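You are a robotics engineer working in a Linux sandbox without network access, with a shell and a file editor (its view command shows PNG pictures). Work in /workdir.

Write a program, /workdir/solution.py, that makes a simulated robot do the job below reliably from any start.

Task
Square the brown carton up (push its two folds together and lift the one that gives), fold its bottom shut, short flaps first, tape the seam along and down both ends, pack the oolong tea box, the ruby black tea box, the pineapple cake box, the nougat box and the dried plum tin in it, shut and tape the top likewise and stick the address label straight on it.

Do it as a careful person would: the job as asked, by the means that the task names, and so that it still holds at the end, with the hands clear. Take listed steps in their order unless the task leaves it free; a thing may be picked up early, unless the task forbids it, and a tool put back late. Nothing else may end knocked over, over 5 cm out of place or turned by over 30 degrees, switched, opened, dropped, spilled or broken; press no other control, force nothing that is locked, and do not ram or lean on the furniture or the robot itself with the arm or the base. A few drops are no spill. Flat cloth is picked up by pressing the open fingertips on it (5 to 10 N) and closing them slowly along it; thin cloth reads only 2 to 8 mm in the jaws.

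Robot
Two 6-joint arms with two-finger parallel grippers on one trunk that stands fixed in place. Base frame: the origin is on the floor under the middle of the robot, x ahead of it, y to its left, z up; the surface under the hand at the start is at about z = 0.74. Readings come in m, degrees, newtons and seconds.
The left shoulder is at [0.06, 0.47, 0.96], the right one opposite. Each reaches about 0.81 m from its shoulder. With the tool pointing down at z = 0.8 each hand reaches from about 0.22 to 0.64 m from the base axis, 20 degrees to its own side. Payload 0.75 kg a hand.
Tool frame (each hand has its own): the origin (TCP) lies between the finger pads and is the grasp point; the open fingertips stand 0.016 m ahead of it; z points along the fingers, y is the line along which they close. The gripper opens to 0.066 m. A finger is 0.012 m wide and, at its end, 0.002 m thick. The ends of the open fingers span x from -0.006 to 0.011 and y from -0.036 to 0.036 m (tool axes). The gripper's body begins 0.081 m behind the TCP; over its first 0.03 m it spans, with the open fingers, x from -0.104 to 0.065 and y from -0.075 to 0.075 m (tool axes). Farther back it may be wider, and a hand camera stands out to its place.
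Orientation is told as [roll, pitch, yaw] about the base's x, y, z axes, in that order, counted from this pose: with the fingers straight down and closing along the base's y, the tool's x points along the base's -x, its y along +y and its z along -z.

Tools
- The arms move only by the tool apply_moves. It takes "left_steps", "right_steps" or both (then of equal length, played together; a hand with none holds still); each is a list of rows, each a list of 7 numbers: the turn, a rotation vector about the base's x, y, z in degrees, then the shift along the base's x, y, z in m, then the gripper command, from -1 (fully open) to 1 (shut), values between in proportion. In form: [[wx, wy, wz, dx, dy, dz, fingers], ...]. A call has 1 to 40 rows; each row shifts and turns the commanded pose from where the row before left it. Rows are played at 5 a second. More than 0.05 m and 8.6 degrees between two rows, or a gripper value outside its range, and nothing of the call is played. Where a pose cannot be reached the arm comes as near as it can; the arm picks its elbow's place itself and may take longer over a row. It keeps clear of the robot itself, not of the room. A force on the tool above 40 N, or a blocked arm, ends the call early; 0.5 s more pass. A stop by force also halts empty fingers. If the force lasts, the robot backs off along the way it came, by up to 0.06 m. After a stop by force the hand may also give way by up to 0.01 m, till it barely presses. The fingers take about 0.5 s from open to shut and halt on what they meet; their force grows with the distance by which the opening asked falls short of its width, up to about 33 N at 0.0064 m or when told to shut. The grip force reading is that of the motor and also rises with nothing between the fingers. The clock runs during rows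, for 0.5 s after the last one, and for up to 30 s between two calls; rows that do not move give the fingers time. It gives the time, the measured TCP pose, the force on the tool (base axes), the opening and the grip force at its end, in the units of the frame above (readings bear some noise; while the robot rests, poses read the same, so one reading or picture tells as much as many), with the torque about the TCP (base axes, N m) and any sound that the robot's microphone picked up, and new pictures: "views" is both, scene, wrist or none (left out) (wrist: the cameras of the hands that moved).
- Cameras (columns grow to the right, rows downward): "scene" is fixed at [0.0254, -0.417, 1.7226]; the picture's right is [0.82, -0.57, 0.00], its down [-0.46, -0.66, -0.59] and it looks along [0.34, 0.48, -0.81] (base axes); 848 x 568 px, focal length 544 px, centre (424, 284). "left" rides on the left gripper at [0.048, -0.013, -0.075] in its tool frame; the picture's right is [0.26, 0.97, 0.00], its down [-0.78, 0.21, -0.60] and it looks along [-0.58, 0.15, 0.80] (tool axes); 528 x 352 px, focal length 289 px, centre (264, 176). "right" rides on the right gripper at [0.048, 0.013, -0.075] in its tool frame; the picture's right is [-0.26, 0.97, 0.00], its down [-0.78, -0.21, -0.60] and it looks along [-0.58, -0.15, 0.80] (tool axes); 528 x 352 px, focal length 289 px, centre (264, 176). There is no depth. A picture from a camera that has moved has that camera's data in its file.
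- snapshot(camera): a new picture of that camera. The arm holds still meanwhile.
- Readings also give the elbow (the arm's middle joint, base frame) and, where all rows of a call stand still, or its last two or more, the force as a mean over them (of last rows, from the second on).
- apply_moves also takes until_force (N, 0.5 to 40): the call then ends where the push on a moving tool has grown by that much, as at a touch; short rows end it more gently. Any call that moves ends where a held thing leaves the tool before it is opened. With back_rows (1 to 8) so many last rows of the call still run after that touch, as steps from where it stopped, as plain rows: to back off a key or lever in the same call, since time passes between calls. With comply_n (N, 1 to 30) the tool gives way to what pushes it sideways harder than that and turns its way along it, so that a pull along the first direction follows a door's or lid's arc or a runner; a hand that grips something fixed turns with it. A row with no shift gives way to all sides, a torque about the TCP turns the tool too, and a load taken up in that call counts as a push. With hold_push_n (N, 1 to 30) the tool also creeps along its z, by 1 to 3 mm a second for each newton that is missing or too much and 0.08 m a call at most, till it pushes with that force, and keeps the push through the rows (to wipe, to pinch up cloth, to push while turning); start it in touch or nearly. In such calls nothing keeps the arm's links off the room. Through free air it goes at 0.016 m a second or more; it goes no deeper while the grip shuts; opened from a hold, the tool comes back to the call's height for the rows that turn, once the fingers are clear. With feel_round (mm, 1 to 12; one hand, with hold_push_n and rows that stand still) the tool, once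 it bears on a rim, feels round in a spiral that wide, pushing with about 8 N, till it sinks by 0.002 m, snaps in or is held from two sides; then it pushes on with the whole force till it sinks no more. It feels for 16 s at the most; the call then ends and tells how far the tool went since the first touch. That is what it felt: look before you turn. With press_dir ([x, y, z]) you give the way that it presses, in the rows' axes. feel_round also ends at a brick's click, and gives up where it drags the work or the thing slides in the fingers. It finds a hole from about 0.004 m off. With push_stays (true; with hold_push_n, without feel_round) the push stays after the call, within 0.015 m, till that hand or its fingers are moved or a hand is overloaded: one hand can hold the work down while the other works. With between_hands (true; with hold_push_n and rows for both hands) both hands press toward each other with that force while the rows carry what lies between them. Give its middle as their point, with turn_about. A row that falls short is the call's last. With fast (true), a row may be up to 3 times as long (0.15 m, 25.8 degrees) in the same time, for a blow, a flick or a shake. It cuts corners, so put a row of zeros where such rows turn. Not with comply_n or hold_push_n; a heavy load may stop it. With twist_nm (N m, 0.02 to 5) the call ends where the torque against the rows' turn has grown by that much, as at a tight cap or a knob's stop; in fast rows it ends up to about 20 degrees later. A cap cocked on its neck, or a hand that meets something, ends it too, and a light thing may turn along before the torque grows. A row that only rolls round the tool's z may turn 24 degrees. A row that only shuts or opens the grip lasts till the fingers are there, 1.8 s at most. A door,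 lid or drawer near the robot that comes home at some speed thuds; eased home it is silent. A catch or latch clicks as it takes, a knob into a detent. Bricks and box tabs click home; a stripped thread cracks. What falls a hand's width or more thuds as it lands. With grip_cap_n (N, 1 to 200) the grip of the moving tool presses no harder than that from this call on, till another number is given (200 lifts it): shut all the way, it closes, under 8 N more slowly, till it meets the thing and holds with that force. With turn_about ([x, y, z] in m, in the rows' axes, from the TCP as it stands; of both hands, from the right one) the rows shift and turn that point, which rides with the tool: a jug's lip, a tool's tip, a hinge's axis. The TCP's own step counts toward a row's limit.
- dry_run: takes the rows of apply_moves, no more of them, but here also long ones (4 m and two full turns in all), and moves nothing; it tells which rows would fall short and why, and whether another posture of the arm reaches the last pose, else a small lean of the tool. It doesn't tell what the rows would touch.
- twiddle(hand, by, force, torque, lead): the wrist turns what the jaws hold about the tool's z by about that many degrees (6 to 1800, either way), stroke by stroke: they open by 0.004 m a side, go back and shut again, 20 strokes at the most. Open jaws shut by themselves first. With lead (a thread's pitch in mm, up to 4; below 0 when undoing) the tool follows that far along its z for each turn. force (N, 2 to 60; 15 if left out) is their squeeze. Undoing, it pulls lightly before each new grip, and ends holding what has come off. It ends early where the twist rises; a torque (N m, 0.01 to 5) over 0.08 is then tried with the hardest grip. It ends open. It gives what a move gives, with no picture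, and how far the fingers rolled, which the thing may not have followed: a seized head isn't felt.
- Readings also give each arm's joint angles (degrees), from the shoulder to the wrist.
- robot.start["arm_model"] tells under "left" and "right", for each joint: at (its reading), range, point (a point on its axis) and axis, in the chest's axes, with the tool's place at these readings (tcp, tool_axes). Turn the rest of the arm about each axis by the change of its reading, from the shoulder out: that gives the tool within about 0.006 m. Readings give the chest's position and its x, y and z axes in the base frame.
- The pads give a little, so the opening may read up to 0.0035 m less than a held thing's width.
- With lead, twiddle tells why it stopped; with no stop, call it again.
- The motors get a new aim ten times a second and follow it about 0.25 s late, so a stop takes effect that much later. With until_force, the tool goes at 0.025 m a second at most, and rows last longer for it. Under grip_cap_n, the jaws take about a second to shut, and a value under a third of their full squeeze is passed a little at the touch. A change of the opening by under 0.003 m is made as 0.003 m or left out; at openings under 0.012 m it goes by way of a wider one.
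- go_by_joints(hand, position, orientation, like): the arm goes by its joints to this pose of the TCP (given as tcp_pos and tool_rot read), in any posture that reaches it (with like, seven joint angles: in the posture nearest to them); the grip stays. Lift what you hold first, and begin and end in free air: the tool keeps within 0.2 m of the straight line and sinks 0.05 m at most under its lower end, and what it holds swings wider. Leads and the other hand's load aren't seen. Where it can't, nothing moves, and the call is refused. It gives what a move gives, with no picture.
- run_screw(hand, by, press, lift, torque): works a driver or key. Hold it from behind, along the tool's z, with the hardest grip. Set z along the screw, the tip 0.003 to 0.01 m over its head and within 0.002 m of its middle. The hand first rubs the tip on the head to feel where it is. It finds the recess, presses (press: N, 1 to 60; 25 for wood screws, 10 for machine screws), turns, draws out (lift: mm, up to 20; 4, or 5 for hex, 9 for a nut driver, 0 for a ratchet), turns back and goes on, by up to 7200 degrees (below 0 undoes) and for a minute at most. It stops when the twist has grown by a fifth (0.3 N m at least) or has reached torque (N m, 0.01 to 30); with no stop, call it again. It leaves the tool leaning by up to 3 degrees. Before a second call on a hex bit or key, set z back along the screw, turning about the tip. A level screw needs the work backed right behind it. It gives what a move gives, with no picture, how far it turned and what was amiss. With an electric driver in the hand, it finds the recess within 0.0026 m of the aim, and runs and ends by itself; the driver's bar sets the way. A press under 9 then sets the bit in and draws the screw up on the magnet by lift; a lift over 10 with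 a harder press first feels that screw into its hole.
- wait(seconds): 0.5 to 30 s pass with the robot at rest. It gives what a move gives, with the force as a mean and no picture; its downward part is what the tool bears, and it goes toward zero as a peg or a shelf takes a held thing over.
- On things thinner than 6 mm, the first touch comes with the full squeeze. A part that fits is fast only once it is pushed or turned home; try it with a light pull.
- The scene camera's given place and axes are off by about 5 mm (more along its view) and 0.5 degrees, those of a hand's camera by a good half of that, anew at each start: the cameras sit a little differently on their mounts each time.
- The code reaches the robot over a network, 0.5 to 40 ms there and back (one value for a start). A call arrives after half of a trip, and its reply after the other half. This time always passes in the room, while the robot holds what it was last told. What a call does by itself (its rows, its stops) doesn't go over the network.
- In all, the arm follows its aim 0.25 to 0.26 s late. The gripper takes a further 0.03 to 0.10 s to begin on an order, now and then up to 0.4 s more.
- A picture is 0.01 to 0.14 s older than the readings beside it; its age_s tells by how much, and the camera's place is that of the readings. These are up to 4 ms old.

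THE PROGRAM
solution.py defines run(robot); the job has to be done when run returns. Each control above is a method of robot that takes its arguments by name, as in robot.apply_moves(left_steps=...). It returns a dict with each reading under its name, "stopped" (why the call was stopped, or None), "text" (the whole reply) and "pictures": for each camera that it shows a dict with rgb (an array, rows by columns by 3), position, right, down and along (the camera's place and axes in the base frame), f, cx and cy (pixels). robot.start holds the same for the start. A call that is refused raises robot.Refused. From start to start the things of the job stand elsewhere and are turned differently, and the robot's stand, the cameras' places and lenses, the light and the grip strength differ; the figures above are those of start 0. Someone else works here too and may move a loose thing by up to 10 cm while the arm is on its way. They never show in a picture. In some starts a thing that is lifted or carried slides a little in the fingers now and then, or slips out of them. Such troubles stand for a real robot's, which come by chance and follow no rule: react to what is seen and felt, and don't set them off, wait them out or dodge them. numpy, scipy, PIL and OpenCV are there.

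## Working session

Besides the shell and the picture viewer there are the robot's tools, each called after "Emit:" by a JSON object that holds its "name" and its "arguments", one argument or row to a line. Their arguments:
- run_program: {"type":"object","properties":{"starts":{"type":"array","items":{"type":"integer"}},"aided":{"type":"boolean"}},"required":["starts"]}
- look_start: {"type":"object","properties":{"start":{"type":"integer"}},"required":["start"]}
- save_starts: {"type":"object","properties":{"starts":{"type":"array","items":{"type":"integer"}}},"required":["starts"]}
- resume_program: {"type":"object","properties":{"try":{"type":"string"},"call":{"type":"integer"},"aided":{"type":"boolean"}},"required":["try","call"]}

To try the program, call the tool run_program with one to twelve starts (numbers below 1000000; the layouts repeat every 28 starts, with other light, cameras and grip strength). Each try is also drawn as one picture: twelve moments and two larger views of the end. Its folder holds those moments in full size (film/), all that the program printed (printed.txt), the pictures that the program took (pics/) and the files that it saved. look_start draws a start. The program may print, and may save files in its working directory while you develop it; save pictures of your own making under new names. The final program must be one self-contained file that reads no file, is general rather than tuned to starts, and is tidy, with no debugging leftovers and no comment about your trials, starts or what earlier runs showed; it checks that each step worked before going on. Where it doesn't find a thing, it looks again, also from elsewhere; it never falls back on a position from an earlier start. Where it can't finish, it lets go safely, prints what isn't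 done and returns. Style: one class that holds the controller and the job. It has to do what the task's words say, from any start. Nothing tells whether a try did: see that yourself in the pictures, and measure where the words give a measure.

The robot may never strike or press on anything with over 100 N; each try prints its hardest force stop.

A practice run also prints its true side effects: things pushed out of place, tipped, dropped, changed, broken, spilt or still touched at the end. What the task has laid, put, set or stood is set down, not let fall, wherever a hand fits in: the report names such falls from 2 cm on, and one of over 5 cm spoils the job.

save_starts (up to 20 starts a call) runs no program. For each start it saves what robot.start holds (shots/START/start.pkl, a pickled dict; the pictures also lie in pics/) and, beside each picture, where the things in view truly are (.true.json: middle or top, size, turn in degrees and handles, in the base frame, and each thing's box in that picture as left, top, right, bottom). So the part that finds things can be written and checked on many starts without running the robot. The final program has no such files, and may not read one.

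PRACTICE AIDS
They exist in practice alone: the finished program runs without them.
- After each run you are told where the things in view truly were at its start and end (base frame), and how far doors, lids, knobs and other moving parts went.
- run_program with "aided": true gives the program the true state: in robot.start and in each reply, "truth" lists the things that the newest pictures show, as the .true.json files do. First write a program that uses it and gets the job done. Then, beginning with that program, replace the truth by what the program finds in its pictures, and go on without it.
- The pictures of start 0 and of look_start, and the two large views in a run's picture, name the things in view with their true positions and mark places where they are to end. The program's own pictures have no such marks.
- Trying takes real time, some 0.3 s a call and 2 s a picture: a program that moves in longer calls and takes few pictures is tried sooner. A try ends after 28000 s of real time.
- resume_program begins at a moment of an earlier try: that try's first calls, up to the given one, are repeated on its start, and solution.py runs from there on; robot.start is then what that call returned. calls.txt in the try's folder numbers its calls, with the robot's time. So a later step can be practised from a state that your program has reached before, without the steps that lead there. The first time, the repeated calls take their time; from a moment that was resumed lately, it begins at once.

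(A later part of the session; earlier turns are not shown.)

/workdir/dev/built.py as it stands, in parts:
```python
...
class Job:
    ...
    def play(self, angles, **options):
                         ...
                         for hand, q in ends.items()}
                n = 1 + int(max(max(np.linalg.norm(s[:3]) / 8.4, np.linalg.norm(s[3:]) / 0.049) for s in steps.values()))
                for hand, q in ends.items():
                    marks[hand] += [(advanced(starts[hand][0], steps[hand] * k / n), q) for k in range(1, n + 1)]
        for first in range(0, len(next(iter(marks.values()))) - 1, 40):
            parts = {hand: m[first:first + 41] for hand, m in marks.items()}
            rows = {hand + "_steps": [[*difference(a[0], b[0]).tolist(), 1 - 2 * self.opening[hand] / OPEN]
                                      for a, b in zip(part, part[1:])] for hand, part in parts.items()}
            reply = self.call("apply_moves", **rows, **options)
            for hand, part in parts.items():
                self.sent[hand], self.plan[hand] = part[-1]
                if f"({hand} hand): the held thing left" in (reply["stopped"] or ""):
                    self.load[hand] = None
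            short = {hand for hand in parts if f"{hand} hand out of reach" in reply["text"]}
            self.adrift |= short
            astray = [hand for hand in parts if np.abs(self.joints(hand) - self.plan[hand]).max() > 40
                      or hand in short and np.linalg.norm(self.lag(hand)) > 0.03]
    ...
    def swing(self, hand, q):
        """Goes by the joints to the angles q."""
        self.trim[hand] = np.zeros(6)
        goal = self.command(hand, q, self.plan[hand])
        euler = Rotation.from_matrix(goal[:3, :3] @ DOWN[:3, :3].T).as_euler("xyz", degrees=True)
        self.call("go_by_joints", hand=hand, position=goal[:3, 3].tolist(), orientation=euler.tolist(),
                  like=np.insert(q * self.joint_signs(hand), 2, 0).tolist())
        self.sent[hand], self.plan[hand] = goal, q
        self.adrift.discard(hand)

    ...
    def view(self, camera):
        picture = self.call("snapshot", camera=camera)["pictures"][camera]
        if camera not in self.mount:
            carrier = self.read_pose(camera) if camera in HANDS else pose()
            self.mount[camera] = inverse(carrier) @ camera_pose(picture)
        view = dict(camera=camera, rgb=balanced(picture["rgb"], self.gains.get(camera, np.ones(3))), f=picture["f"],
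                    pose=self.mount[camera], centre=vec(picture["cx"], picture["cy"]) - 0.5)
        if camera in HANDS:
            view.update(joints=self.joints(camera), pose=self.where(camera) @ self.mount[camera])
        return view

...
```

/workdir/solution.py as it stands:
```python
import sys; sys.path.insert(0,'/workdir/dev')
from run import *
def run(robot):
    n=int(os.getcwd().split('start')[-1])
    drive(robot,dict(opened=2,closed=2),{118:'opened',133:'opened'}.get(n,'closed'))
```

View /workdir/runs/103_start114/film.png

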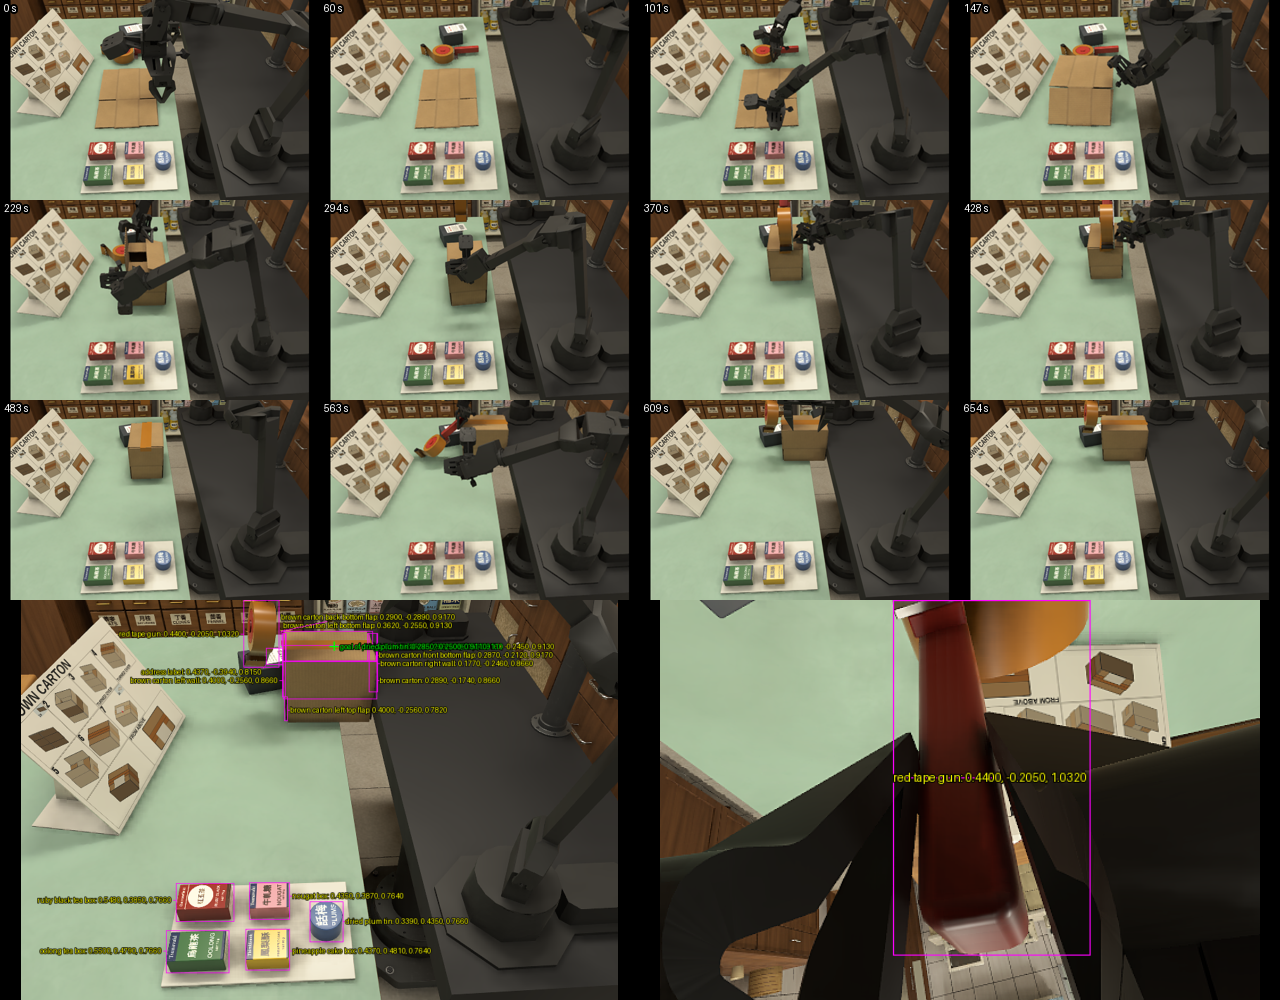

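```bash
cd /workdir; grep -n -A12 "def put_gun_back" runs/103_start114/solution.py; diff <(cat dev/built.py) runs/103_start114/solution.py | head -60; sed -n '225,300p' runs/103_start114/calls.txt | tr '\n' ';' | sed 's/apply_moves/mv/g; s/snapshot/sn/g; s/go_by_joints/J/g'
```

```text
1260:    def put_gun_back(self):
1261-        if self.tacked and self.box[1, 3] < self.folding_place()[1, 3] - 0.04:
1262-            self.push_box_back()
1263-        self.slid[2] = 0.011
1264-        self.move(right=self.leaning(self.gun_home, 15, self.swivel, 0.08))
1265-        self.move(right=[self.leaning(self.gun_home, 15 + 75 * k, self.swivel + (80 - self.swivel) * k, 0.002)
1266-                         for k in np.linspace(0, 1, 6)], speed=0.07)
1267-        self.jaws(right=0.04)
1268-        self.load["right"] = None
1269-        self.move(right=shift(z=0.1) @ self.aim("right"), speed=0.08)
1270-
1271-    def rolling(self, y, height, slope, play=None, box=None):
1272-        """The right hand's pose with the roller's axis there over the seam, and the gun's nose sloping down to the left."""
722c722
<         self.play({hand: [self.plan[hand]] * (3 if all(openings.values()) else 8) for hand in openings}, **options)
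---
>         self.play({hand: [self.plan[hand]] * 3 for hand in openings}, **options)
1618c1618
<         if self.width("right") > 0.0025:
---
>         if self.width("right") > 0.0018:
225 405.6 s sn;226 405.6 s sn;227 408.9 s mv;228 411.6 s mv;229 416.6 s mv;230 418.5 s mv;231 421.5 s mv;232 424.0 s mv;233 427.6 s mv;234 430.1 s mv;235 431.1 s mv;236 431.9 s mv;237 432.6 s mv;238 437.2 s mv;239 438.5 s mv;240 441.3 s mv;241 442.4 s mv;242 442.5 s sn;243 442.5 s sn;244 445.0 s mv;245 445.0 s sn;246 446.2 s mv;247 446.2 s sn;248 446.3 s sn;249 446.3 s sn;250 448.9 s mv;251 451.7 s mv;252 456.6 s mv;253 458.6 s mv;254 461.5 s mv;255 464.1 s mv;256 467.7 s mv;257 470.3 s mv;258 471.2 s mv;259 472.1 s mv;260 472.9 s mv;261 477.4 s mv;262 478.8 s mv;263 481.5 s mv;264 482.7 s mv;265 482.7 s sn;266 482.7 s sn;267 485.2 s mv;268 485.2 s sn;269 486.5 s mv;270 486.5 s sn;271 486.6 s sn;272 486.6 s sn;273 489.2 s mv;274 492.0 s mv;275 496.9 s mv;276 499.3 s mv;277 500.1 s J;278 501.2 s mv;279 502.1 s J;280 504.6 s mv;281 505.8 s mv;282 505.8 s sn;283 505.8 s sn;284 512.3 s mv;285 513.0 s mv;286 513.8 s mv;287 516.8 s mv;288 518.1 s mv;289 519.5 s mv;290 521.0 s mv;291 522.8 s mv;292 527.1 s mv;293 528.9 s mv;294 530.6 s mv;295 532.6 s mv;296 536.5 s mv;297 539.7 s mv;298 542.0 s mv;299 544.8 s mv;300 550.6 s mv;
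```

```bash
cd /workdir; ls runs/103_start114/pics/*.png | awk -F/ '{print $4}' | tr '\n' ' ' | cut -c600-2000; cat mont.py
```

```text
g 183_left.png 184_right.png 185_scene.png 188_left.png 189_right.png 190_scene.png 221_left.png 222_scene.png 224_left.png 225_right.png 226_scene.png 245_left.png 246_scene.png 248_left.png 255_left.png 256_scene.png 258_left.png 259_right.png 260_scene.png 277_left.png 278_scene.png 280_left.png 282_left.png 283_right.png 284_scene.png 301_left.png 302_scene.png 304_left.png 306_left.png 307_right.png 308_scene.png 318_left.png 319_scene.png 358_left.png 359_scene.png 362_left.png 363_scene.png 366_left.png 367_scene.png 374_left.png 375_scene.png 378_left.png 379_scene.png 382_left.png 383_scene.png 
import sys
from PIL import Image,ImageDraw
def mont(files,out='v/m.png',cols=3,w=660):
    ims=[Image.open(f).convert('RGB') for f in files]
    h=int(w*352/528)
    rows=(len(ims)+cols-1)//cols
    W=Image.new('RGB',(cols*w,rows*h))
    for i,(im,f) in enumerate(zip(ims,files)):
        im=im.resize((w,h),Image.LANCZOS); ImageDraw.Draw(im).text((4,4),f.split('/')[-1],fill=(255,255,0))
        W.paste(im,((i%cols)*w,(i//cols)*h))
    W.save(out)
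if __name__=='__main__':
    mont(sys.argv[3:],cols=int(sys.argv[1]),w=int(sys.argv[2]))
```

```bash
cd /workdir; p=runs/103_start114/pics; python mont.py 4 480 $p/245_left.png $p/246_scene.png $p/248_left.png $p/255_left.png $p/277_left.png $p/280_left.png $p/282_left.png $p/283_right.png $p/301_left.png $p/304_left.png $p/307_right.png $p/319_scene.png
```

```text
(no output)
```

View /workdir/v/m.png

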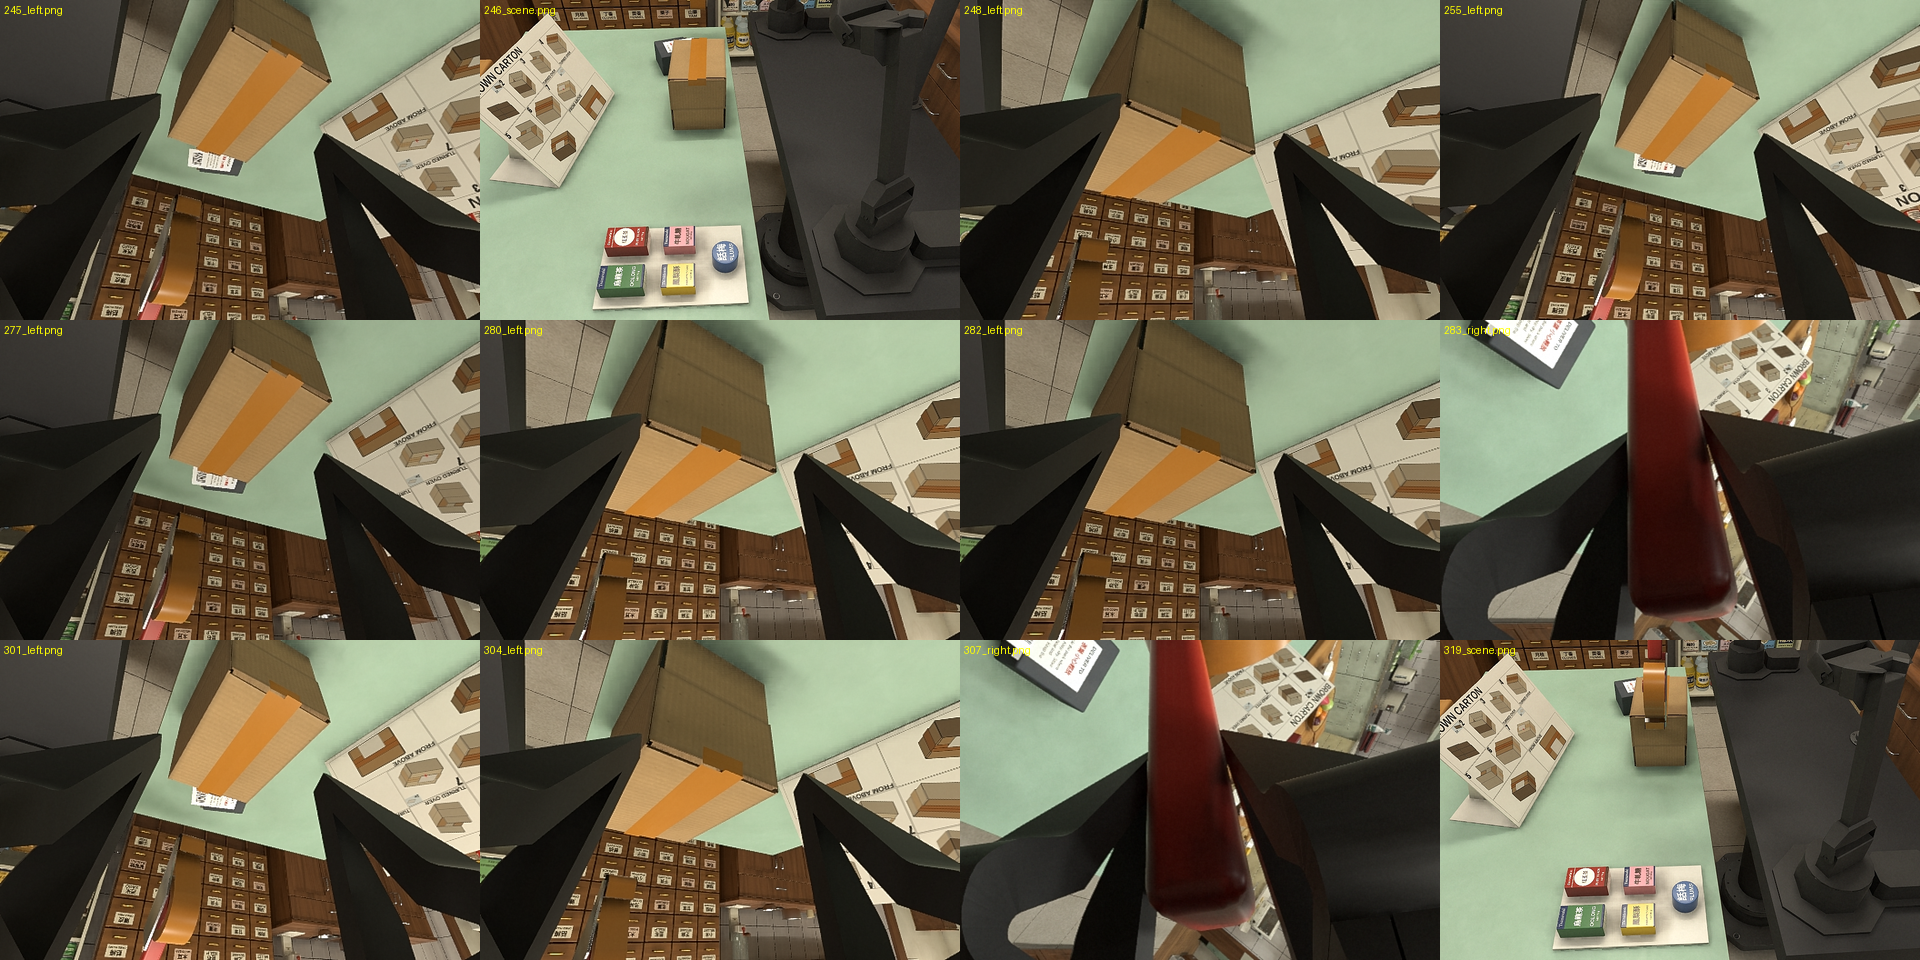

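```bash
cd /workdir; ls runs/103_start114/pics/*_right.png runs/103_start135/pics/*_right.png | awk -F/ '{print $2"/"$4}' | tr '\n' ' '; echo; grep -h "maroon" runs/104*/out.txt runs/102*/out.txt | head -40; sed -n 1,400p runs/103_start135/calls.txt | tail -130 | head -70 | tr '\n' ';' | sed 's/apply_moves/mv/g; s/snapshot/sn/g; s/go_by_joints/J/g'
```

```text
103_start114/000_right.png 103_start114/005_right.png 103_start114/009_right.png 103_start114/013_right.png 103_start114/017_right.png 103_start114/021_right.png 103_start114/025_right.png 103_start114/029_right.png 103_start114/033_right.png 103_start114/037_right.png 103_start114/041_right.png 103_start114/052_right.png 103_start114/058_right.png 103_start114/097_right.png 103_start114/112_right.png 103_start114/127_right.png 103_start114/163_right.png 103_start114/167_right.png 103_start114/173_right.png 103_start114/184_right.png 103_start114/189_right.png 103_start114/225_right.png 103_start114/259_right.png 103_start114/283_right.png 103_start114/307_right.png 103_start135/000_right.png 103_start135/005_right.png 103_start135/009_right.png 103_start135/013_right.png 103_start135/017_right.png 103_start135/021_right.png 103_start135/025_right.png 103_start135/029_right.png 103_start135/033_right.png 103_start135/037_right.png 103_start135/041_right.png 103_start135/051_right.png 103_start135/056_right.png 103_start135/065_right.png 103_start135/104_right.png 103_start135/117_right.png 103_start135/132_right.png 103_start135/145_right.png 103_start135/181_right.png 103_start135/185_right.png 103_start135/191_right.png 103_start135/201_right.png 103_start135/206_right.png 103_start135/240_right.png 
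   fit25 maroon n3 (-25,0,-19,1,-6) q0.48 sd(0,0,1,0,1)
   fit26 maroon n3 (-24,0,-19,1,-5) q0.48 sd(0,0,1,0,1)
   fit27 maroon n3 (-30,1,-18,1,-5) q0.53 sd(0,0,1,0,0)
   fit28 maroon n3 (-30,1,-18,1,-5) q0.55 sd(0,0,1,0,1)
   fit31 maroon n3 (-26,-5,-21,-2,-3) q0.42 sd(1,0,1,0,1)
   fit32 maroon n3 (-26,-6,-21,-2,-2) q0.42 sd(1,0,1,0,1)
   fit39 maroon n3 (-25,0,-18,0,-5) q0.38 sd(0,0,0,0,1)
   fit40 maroon n3 (-21,0,-19,0,-7) q0.50 sd(0,0,0,0,1)
   fit41 maroon n3 (-29,0,-20,0,-10) q0.51 sd(0,0,0,0,1)
   fit42 maroon n3 (-29,1,-17,0,-8) q0.52 sd(0,0,0,0,1)
   fit45 maroon n3 (-27,-5,-20,-2,-6) q0.40 sd(0,0,0,0,1)
   fit46 maroon n3 (-27,-5,-20,-2,-7) q0.40 sd(0,0,0,0,1)
   fit33 maroon n3 (-22,0,-19,0,-4) q0.46 sd(0,0,1,0,1)
   fit34 maroon n3 (-22,0,-17,0,-4) q0.48 sd(0,0,0,0,1)
   fit35 maroon n3 (-34,0,-15,0,-4) q0.65 sd(0,0,0,0,1)
   fit36 maroon n3 (-34,0,-15,0,-4) q0.65 sd(0,0,0,0,1)
   fit39 maroon n3 (-33,-6,-17,-1,-3) q0.53 sd(0,0,0,0,1)
   fit40 maroon n3 (-28,-7,-16,-1,-5) q0.54 sd(0,0,0,0,0)
   fit51 maroon n3 (-21,0,-17,0,-5) q0.50 sd(0,0,0,0,0)
   fit52 maroon n3 (-21,0,-16,0,-5) q0.51 sd(0,0,0,0,0)
   fit53 maroon n3 (-34,0,-22,0,-8) q0.61 sd(0,0,1,0,1)
   fit54 maroon n3 (-34,0,-16,0,-8) q0.57 sd(1,0,0,0,1)
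   fit57 maroon n3 (-35,0,-21,0,-7) q0.52 sd(1,0,1,0,1)
   fit58 maroon n3 (-34,0,-16,0,-8) q0.48 sd(1,0,0,0,1)
   fit27 maroon n3 (-24,0,-17,0,-7) q0.49 sd(0,0,0,0,1)
   fit28 maroon n3 (-24,0,-17,0,-6) q0.48 sd(0,0,0,0,1)
   fit29 maroon n3 (-28,0,-17,0,-6) q0.47 sd(0,0,0,0,1)
   fit30 maroon n3 (-29,0,-17,0,-7) q0.46 sd(0,0,0,0,1)
   fit33 maroon n3 (-26,-5,-20,-1,-6) q0.32 sd(1,0,1,0,1)
   fit34 maroon n3 (-26,-5,-20,-2,-6) q0.34 sd(1,0,1,0,1)
   fit41 maroon n3 (-20,0,-17,0,-4) q0.48 sd(0,0,0,0,0)
   fit42 maroon n3 (-20,0,-17,0,-5) q0.47 sd(0,0,0,0,0)
   fit43 maroon n3 (-30,0,-16,0,-5) q0.51 sd(0,0,0,0,1)
   fit44 maroon n3 (-30,0,-16,0,-5) q0.52 sd(0,0,0,0,1)
   fit47 maroon n3 (-29,0,-19,0,-5) q0.53 sd(0,0,1,0,1)
   fit48 maroon n3 (-29,0,-19,0,-5) q0.52 sd(1,0,1,0,1)
167 300.3 s mv;168 301.6 s mv;169 305.4 s mv;170 306.9 s mv;171 308.9 s mv;172 312.2 s mv;173 312.2 s sn;174 312.3 s sn;175 312.3 s sn;176 316.6 s mv;177 320.5 s mv;178 320.5 s sn;179 320.6 s sn;180 320.6 s sn;181 323.9 s mv;182 324.7 s mv;183 326.4 s mv;184 328.1 s mv;185 330.9 s mv;186 335.0 s mv;187 337.4 s mv;188 338.5 s mv;189 339.6 s mv;190 341.1 s mv;191 342.4 s mv;192 343.8 s mv;193 345.3 s mv;194 346.2 s mv;195 348.0 s mv;196 349.7 s mv;197 351.6 s mv;198 356.0 s mv;199 358.9 s mv;200 361.5 s mv;201 362.3 s mv;202 364.2 s mv;203 368.6 s mv;204 370.3 s mv;205 373.1 s mv;206 374.2 s mv;207 374.2 s sn;208 374.3 s sn;209 376.1 s mv;210 376.1 s sn;211 376.1 s sn;212 376.2 s sn;213 379.4 s mv;214 382.2 s mv;215 387.3 s mv;216 388.0 s mv;217 390.4 s mv;218 391.2 s J;219 392.3 s mv;220 393.2 s J;221 395.7 s mv;222 396.9 s mv;223 396.9 s sn;224 396.9 s sn;225 403.3 s mv;226 404.1 s mv;227 404.8 s mv;228 405.5 s mv;229 408.7 s mv;230 410.0 s mv;231 411.6 s mv;232 413.1 s mv;233 414.8 s mv;234 418.8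 s mv;235 420.5 s mv;236 422.2 s mv;
```

```bash
cd /workdir; p=runs/103_start114/pics; q=runs/103_start135/pics; python mont.py 4 480 $p/184_right.png $p/189_right.png $p/225_right.png $p/259_right.png $p/283_right.png $p/307_right.png $p/188_left.png $p/224_left.png $q/201_right.png $q/206_right.png $q/240_right.png $q/239_left.png
```

```text
(no output)
```

View /workdir/v/m.png

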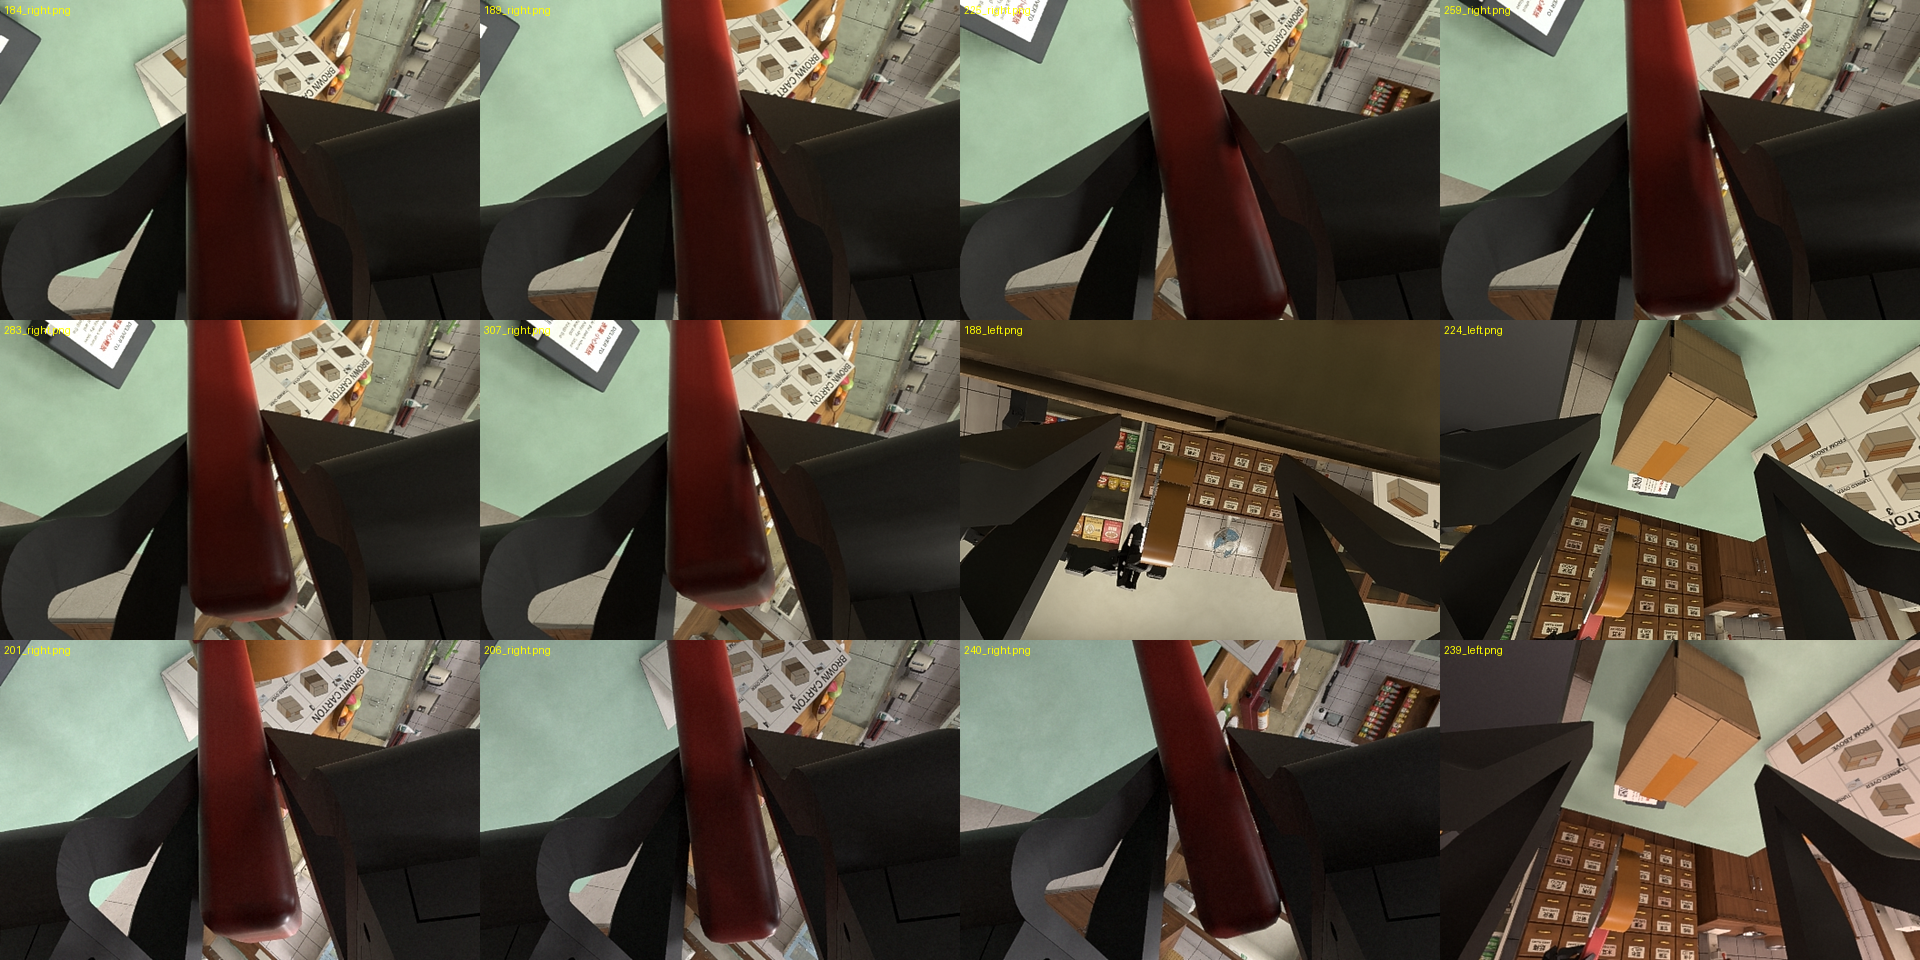

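View /workdir/runs/103_start125/film.png

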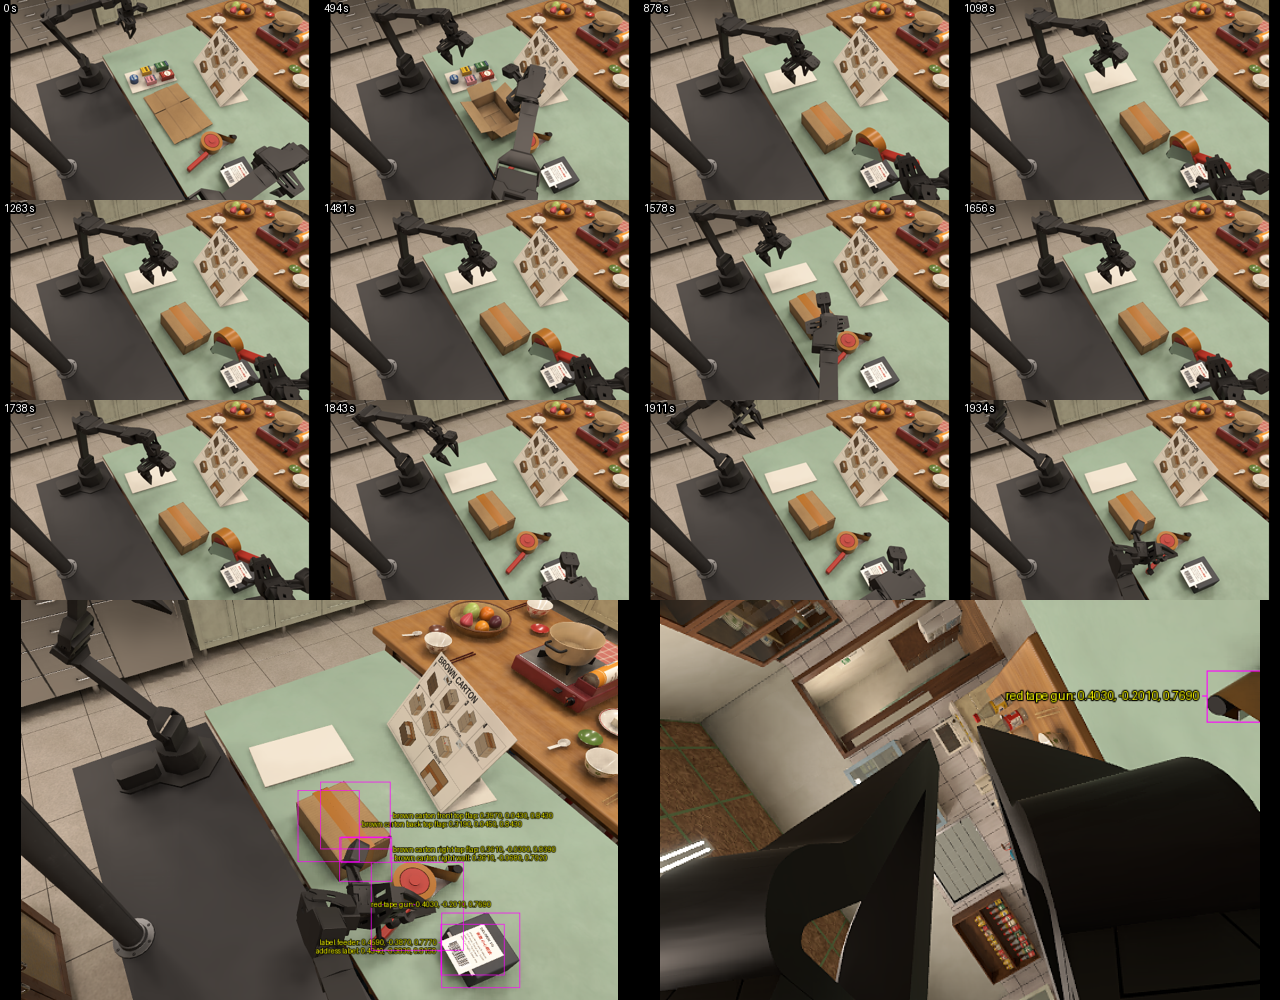

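```bash
cd /workdir; ls runs/103_start125/pics/*.png | awk -F/ '{print $4}' | sed 's/.png//; s/_left/l/; s/_right/r/; s/_scene/s/' | tr '\n' ' ' | cut -c500-3000; echo; ls runs/103_start116/pics/*.png | awk -F/ '{print $4}' | sed 's/.png//; s/_left/l/; s/_right/r/; s/_scene/s/' | tr '\n' ' '; echo; sed -n 100,400p runs/103_start116/calls.txt | tr '\n' ';' | sed 's/apply_moves/mv/g; s/snapshot/sn/g; s/go_by_joints/J/g'
```

```text
7s 176l 177r 178s 209l 210s 212l 213r 214s 233l 234s 236l 259l 260r 261s 263l 264r 282l 283r 284s 295l 296r 297s 300r 301s 304l 305s 308l 309s 319r 320s 329r 330s 333l 334s 337l 338s 347r 348s 357r 358s 361l 362s 367l 368s 377r 378s 381l 382s 385l 386s 394r 395s 404r 405s 408l 409s 412l 413s 421r 422s 431r 432s 435l 436s 439l 440s 449r 450s 486r 487s 490r 491s 495r 496s 504l 505r 506s 536l 537s 539l 540r 541s 559l 560s 562l 564l 565r 566s 582l 583s 585l 587l 588r 589s 605l 606s 608l 610l 611r 612s 629l 630s 632l 654l 655r 656s 658l 659r 666l 667s 670r 671s 676r 677s 685l 686r 687s 694l 695s 697l 698r 699s 717l 718s 720l 722l 723r 724s 740l 741s 743l 745l 746r 747s 763l 764s 766l 768l 769r 770s 786l 787s 789l 810l 811r 812s 814l 815r 822l 823s 826r 827s 833r 834s 842l 843r 844s 851l 852s 854l 855r 856s 873l 874s 876l 878l 879r 880s 896l 897s 899l 901l 902r 903s 919l 920s 922l 924l 925r 926s 942l 943s 945l 966l 967r 968s 970l 971r 978l 979s 982r 983s 986r 987s 995l 996r 997s 

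000l 000r 000s 004l 005r 008l 009r 012l 013r 016l 017r 020l 021r 024l 025r 028l 029r 032l 033r 036l 037r 040l 041r 044s 050l 051r 052s 057l 058r 059s 091l 092r 093s 104r 105s 120l 121r 122s 157r 158s 161r 162s 165r 166s 175l 176r 177s 180l 181r 182s 190l 191r 192s 203l 204r 205s 216l 217r 218s 229l 230r 231s 243l 244r 245s 256l 257r 258s 
100 181.6 s sn;101 185.9 s mv;102 187.4 s mv;103 188.2 s mv;104 189.1 s mv;105 195.1 s mv;106 196.8 s mv;107 198.2 s mv;108 200.5 s mv;109 202.2 s mv;110 205.4 s mv;111 207.1 s mv;112 208.5 s mv;113 211.4 s mv;114 214.6 s mv;115 216.5 s mv;116 220.2 s mv;117 221.9 s mv;118 223.2 s mv;119 227.8 s mv;120 229.9 s mv;121 231.2 s mv;122 232.4 s mv;123 238.9 s mv;124 241.7 s mv;125 242.8 s mv;126 244.5 s mv;127 246.7 s mv;128 249.4 s mv;129 250.6 s mv;130 250.6 s sn;131 250.6 s sn;132 254.0 s mv;133 255.1 s mv;134 255.1 s sn;135 255.2 s sn;136 257.5 s mv;137 258.4 s mv;138 258.4 s sn;139 258.4 s sn;140 260.4 s mv;141 261.3 s mv;142 262.6 s mv;143 266.4 s mv;144 267.9 s mv;145 269.8 s mv;146 273.2 s mv;147 273.2 s sn;148 273.2 s sn;149 273.3 s sn;150 279.3 s mv;151 284.1 s mv;152 284.1 s sn;153 284.1 s sn;154 284.2 s sn;155 286.6 s mv;156 289.0 s mv;157 289.7 s J;158 291.5 s mv;159 292.3 s J;160 295.9 s mv;161 297.0 s mv;162 297.0 s sn;163 297.0 s sn;164 297.1 s sn;165 299.8 s mv;166 305.5 s mv;167 307.6 s mv;168 309.1 s mv;169 314.9 s mv;170 317.0 s mv;171 319.1 s mv;172 321.5 s mv;173 322.6 s mv;174 322.7 s sn;175 322.7 s sn;176 322.7 s sn;177 327.7 s mv;178 329.4 s mv;179 334.0 s mv;180 335.8 s mv;181 336.6 s J;182 338.3 s mv;183 339.1 s J;184 342.3 s mv;185 343.4 s mv;186 343.4 s sn;187 343.4 s sn;188 343.5 s sn;189 346.4 s mv;190 352.1 s mv;191 354.1 s mv;192 355.6 s mv;193 361.4 s mv;194 363.6 s mv;195 365.6 s mv;196 367.9 s mv;197 369.1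 s mv;198 369.1 s sn;199 369.1 s sn;200 369.1 s sn;201 374.1 s mv;202 375.6 s mv;203 376.4 s mv;204 381.1 s mv;205 382.9 s mv;206 383.7 s J;207 385.5 s mv;208 386.3 s J;209 389.2 s mv;210 390.4 s mv;211 390.4 s sn;212 390.4 s sn;213 390.4 s sn;214 393.3 s mv;215 399.1 s mv;216 401.0 s mv;217 402.8 s mv;218 408.5 s mv;219 410.9 s mv;220 412.8 s mv;221 415.2 s mv;222 416.4 s mv;223 416.4 s sn;224 416.4 s sn;225 416.4 s sn;226 421.3 s mv;227 422.9 s mv;228 423.6 s mv;229 428.3 s mv;230 430.0 s mv;231 430.8 s J;232 432.6 s mv;233 433.4 s J;234 434.6 s mv;235 435.4 s J;236 436.5 s mv;237 437.3 s J;
```

```bash
cd /workdir; p=runs/103_start125/pics; q=runs/103_start116/pics; python mont.py 4 480 $p/559_left.png $p/562_left.png $p/585_left.png $p/658_left.png $p/659_right.png $p/970_left.png $q/157_right.png $q/176_right.png $q/180_left.png $q/181_right.png $q/182_scene.png $q/192_scene.png $q/190_left.png $q/205_scene.png $q/218_scene.png $q/258_scene.png
```

```text
(no output)
```

View /workdir/v/m.png

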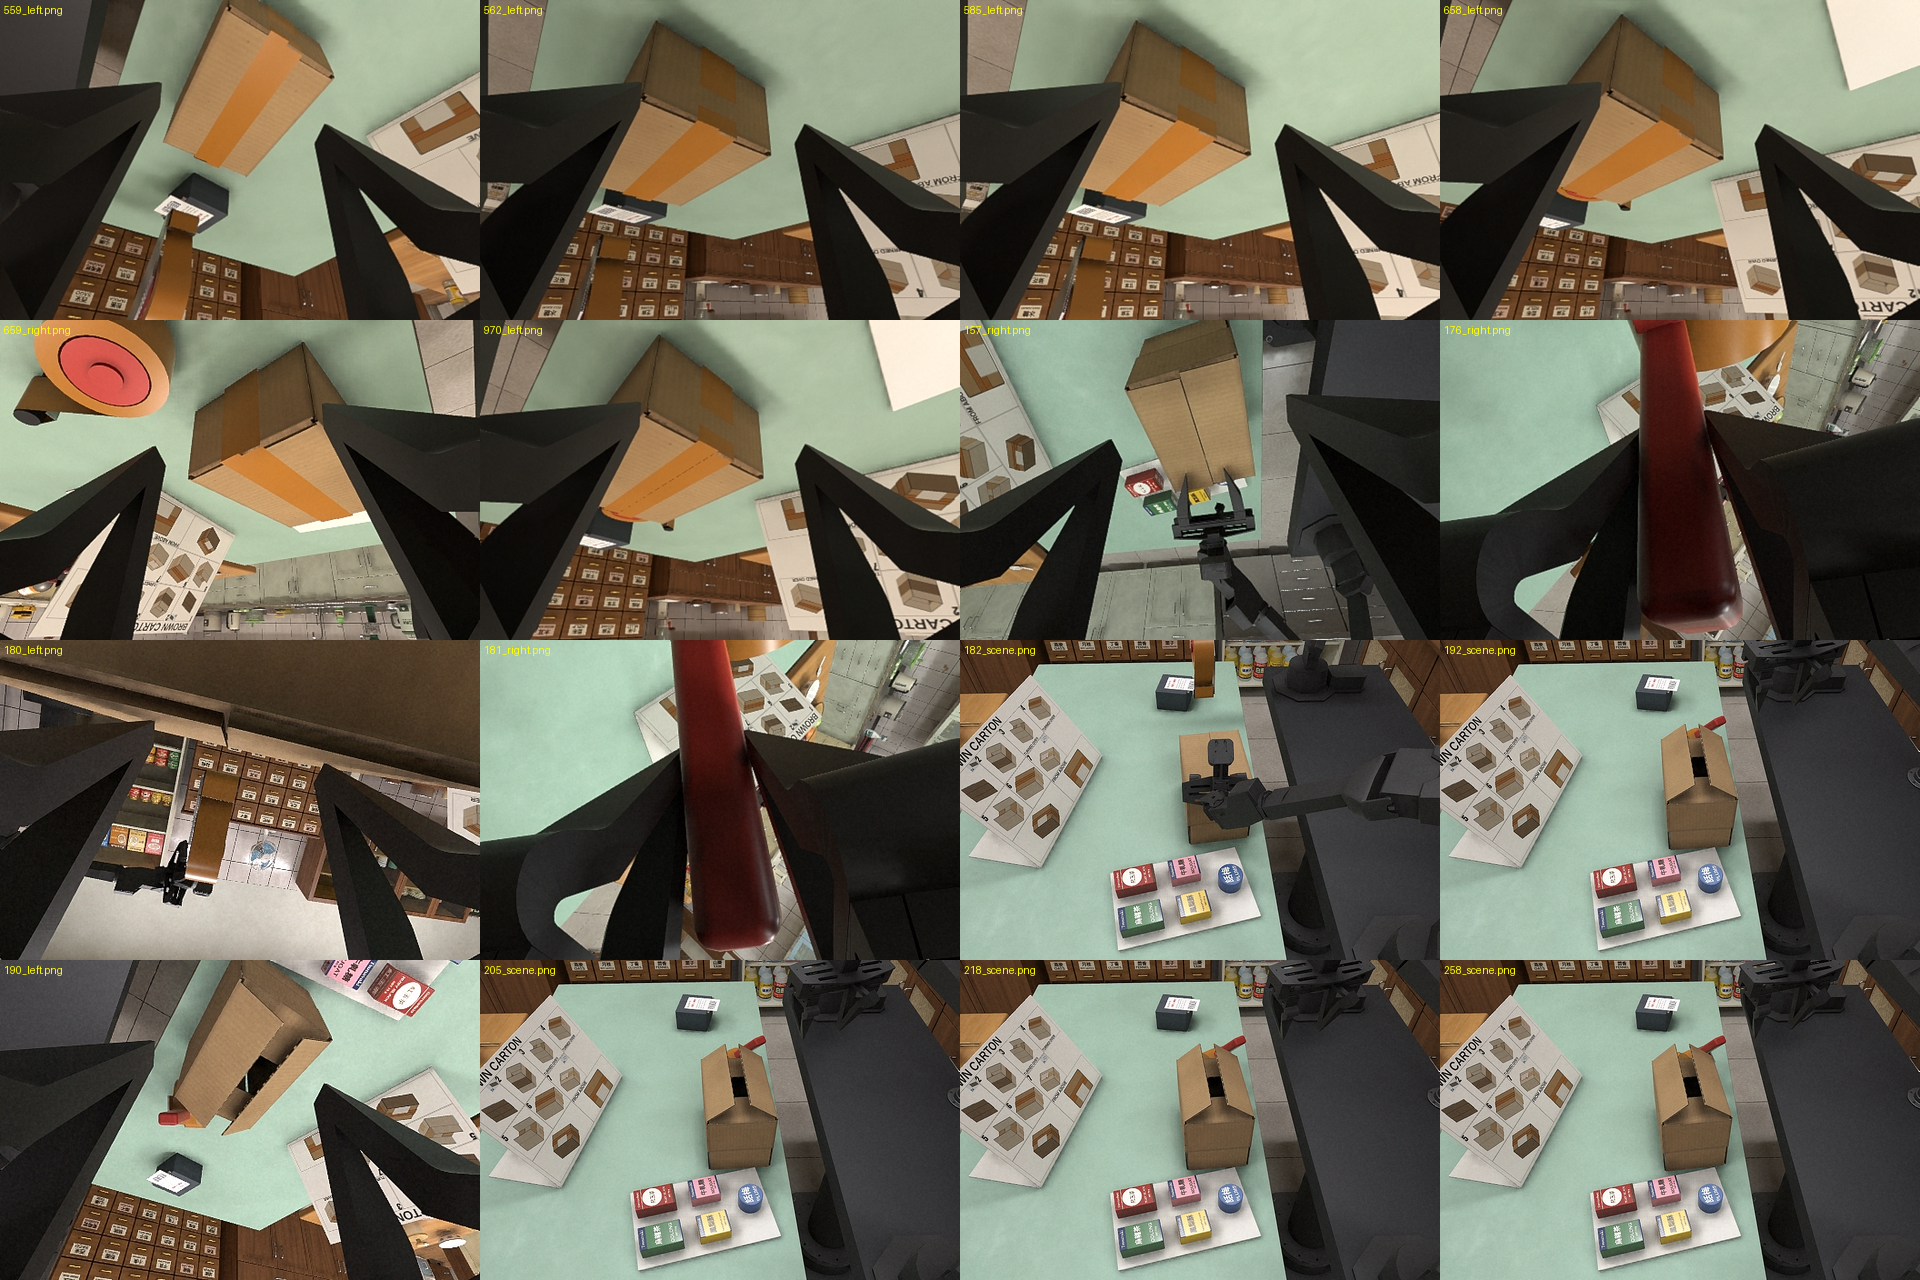

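```bash
cd /workdir; for f in runs/0[7-9]*_*/out.txt runs/10[0-4]_*/out.txt; do grep -H -E "^# trying|FAILED" $f | sed 's/(the readings.*//; s/runs.//; s/.out.txt//' | cut -c1-150 | uniq -c | head -4; done | grep -v "again: test" | tail -70; echo; grep -H "   taped" runs/09[5-9]*_*/out.txt runs/10[0-4]_*/out.txt | awk '{print $1,$3}' | sed 's/runs.//; s/.out.txt://' | awk '{c[$2]++} END{for(k in c) print k,c[k]}'
```

```text
      3 095_start1:# trying again: the nougat box is not to be seen
      1 095_start1:FAILED nougat Trouble('the nougat box is not packed') line [1393]
      1 095_start15:FAILED taped Trouble('the right hand cannot reach') line [1264, 1234, 1185, 1153, 637]
      1 095_start16:FAILED taped2 Trouble('stopped in row 4 (right hand): the force on the tool passed its limit at 54 N 
      1 095_start2:FAILED but going on the tape does not cover the seam and both ends
      1 095_start24:FAILED turned Trouble('the right hand cannot reach') line [1303, 1298, 637]
      1 095_start26:FAILED folded Trouble('the right hand is out of reach') line [1072, 693, 665]
      1 095_start3:FAILED square Trouble('the right hand is out of reach') line [997, 990, 849, 798, 791, 725, 639, 665]
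      1 095_start4:FAILED taped Trouble('the right hand cannot reach') line [1264, 1234, 1185, 1153, 637]
      1 095_start5:FAILED taped Trouble('the carton is not to be seen') line [1265, 1253, 849, 804]
      1 095_start8:FAILED taped Trouble('the carton is not to be seen') line [1265, 1253, 849, 804]
      1 095_start9:FAILED taped Trouble('the carton is not to be seen') line [1265, 1253, 849, 804]
      1 096_start13:# trying again: stopped in row 1 (right hand): the force on the tool passed its limit at 40 N 
      2 096_start13:# trying again: the carton is not to be seen
      1 096_start13:FAILED opened Trouble('the carton is not to be seen') line [1574, 926, 870, 835]
      3 096_start15:# trying again: it found no way there; nothing moved
      1 096_start15:FAILED labelled Trouble('it found no way there; nothing moved') line [1574, 1558, 1529, 738, 715, 591]
      1 096_start16:# trying again: stopped in row 7 (left hand): the force on the tool passed its limit at 44 N 
      1 096_start16:# trying again: stopped in row 7 (left hand): the force on the tool passed its limit at 45 N 
      3 096_start16:# trying again: it found no way there; nothing moved
      1 096_start16:FAILED labelled Trouble('it found no way there; nothing moved') line [1574, 1558, 1529, 738, 715, 591]
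      1 096_start24:# trying again: the right hand is out of reach
      1 096_start24:# trying again: stopped in row 19 (left hand): the force on the tool passed its limit at 43 N 
      1 096_start24:# trying again: the label is not to be seen
      1 096_start24:FAILED labelled Trouble('the label is not to be seen') line [1574, 1557, 1508, 843, 1487, 835]
      3 096_start27:# trying again: it found no way there; nothing moved
      1 096_start27:FAILED labelled Trouble('it found no way there; nothing moved') line [1574, 1558, 1529, 738, 715, 591]
      1 096_start3:# trying again: stopped in row 7 (left hand): the held thing left the tool; the commanded pose is now the measured one
      1 096_start4:# trying again: the left hand cannot reach
      2 096_start4:# trying again: the left hand is out of reach
      1 096_start4:FAILED pineapple Trouble('the left hand is out of reach') line [1574, 1481, 1441, 654, 683]
      3 096_start8:# trying again: the nougat box is not to be seen
      1 096_start8:FAILED nougat Doubt('the nougat box is not to be seen') line [1574, 1477, 1472]
      3 096_start9:# trying again: the nougat box is not to be seen
      1 096_start9:FAILED nougat Doubt('the nougat box is not to be seen') line [1574, 1477, 1472]
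      3 096_start9:# trying again: it found no way there; nothing moved
      1 096_start9:FAILED labelled Trouble('it found no way there; nothing moved') line [1574, 1558, 1529, 738, 715, 591]
      3 097_start34:# trying again: the left hand cannot reach
      1 097_start34:FAILED dried Trouble('the left hand cannot reach') line [1609, 1505, 1466, 653]
      1 097_start38:# trying again: the carton is not to be seen
      1 097_start39:# trying again: stopped in row 5 (left hand): the held thing left the tool; the commanded pose is now the measured one
      1 097_start41:# trying again: the fingers came down on something
      1 097_start41:# trying again: stopped in row 1 (right hand): the arm was blocked (hand on something outside); the commanded pose is now the measured one
      1 097_start41:# trying again: stopped in row 6 (right hand): the force on the tool passed its limit at 40 N 
      1 097_start41:# trying again: stopped in row 4 (right hand): the force on the tool passed its limit at 44 N 
      1 097_start46:# trying again: the carton is not to be seen
      1 097_start46:# trying again: stopped in row 22 (right hand): the held thing left the tool; the commanded pose is now the measured one
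     11 097_start46:# trying again: the tape gun is not to be seen
      1 097_start46:FAILED closed Trouble('the tape gun is not to be seen') line [1609, 1335, 1609, 1185, 905, 849]
      1 097_start48:# trying again: stopped in row 1 (right hand): the force on the tool passed its limit at 42 N 
      1 097_start48:# trying again: stopped in row 27 (right hand): the force on the tool passed its limit at 48 N 
      1 097_start48:# trying again: stopped in row 27 (right hand): the force on the tool passed its limit at 57 N 
      1 097_start48:# trying again: stopped in row 26 (right hand): the force on the tool passed its limit at 55 N 
      3 097_start49:# trying again: the label is not to be seen
      1 097_start49:FAILED labelled Trouble('the label is not to be seen') line [1609, 1592, 1511, 849]
      1 097_start53:# trying again: the carton did not give
      3 097_start53:# trying again: the left hand is out of reach
      1 097_start53:FAILED stood Trouble('the left hand is out of reach') line [1609, 1011, 655, 684]
      1 098_start46:FAILED closed KeyError('stop') line [1609, 1341, 1298]
      3 099_start53:# trying again: the left hand is out of reach
      1 099_start53:FAILED stood Trouble('the left hand is out of reach') line [1670, 1047, 655, 686]
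      1 101_start57:# trying again: stopped in row 30 (right hand): the force on the tool passed its limit at 48 N 
      2 101_start57:# trying again: stopped in row 28 (right hand): the force on the tool passed its limit at 56 N 
      1 101_start57:# trying again: stopped in row 30 (right hand): the force on the tool passed its limit at 48 N 
      1 104_start116:# trying again: the carton is not to be seen
      1 104_start133:# trying again: the carton did not give
      1 104_start135:# trying again: the carton did not give
      1 104_start135:# trying again: stopped in row 1 (right hand): the force on the tool passed its limit at 43 N 
      1 104_start135:# trying again: stopped in row 20 (right hand): the force on the tool passed its limit at 49 N 
      1 104_start135:# trying again: stopped in row 21 (right hand): the force on the tool passed its limit at 54 N 

..##### 1
...#### 1
#####.. 1
######. 1
####... 1
....... 4
....### 1
####### 102
......# 1
```

```bash
cd /workdir; cat dev/rolls.py | head -40; grep -n -A32 "fit31 maroon" runs/104_start116/out.txt | cut -c1-200
```

```text
"""rolls.py run : roller places per roll stop"""
import sys,re,glob
for d in sorted(glob.glob(f'/workdir/runs/{sys.argv[1]}*')):
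    L=open(d+'/out.txt').read().split('\n');o='';snd=''
    for i,l in enumerate(L):
        if 'heard' in l: snd+=''.join(w[0] for w in re.findall('rip|snap',l))
        if 'in hand' in l:
            m=re.search(r'b=(\S+) p=(\S+) in\((.*)\)',L[i+1]);f=[x for x in L[i-6:i] if 'maroon' in x]
            o+=f"\n  est{l.split('hand ')[1]} {re.search(r'n3 (.*) sd',f[-1]).group(1) if f else ''} true({m.group(3)}) b{m.group(1)} p{m.group(2)}\n   " if m else ''
        if re.match(r'\[\d+\] \d+s (roll|hover)',l):
            m=re.search(r'GUN \((\S+),(\S+),(\S+)\)',L[i+1])
            if m: o+=f"{m.group(1)}@{m.group(2)},{int(m.group(3))-918}{snd} "
            snd=''
        if '   taped' in l or 'FAILED' in l: o+='\n '+l[:70]
    print(d[14:],o)
```

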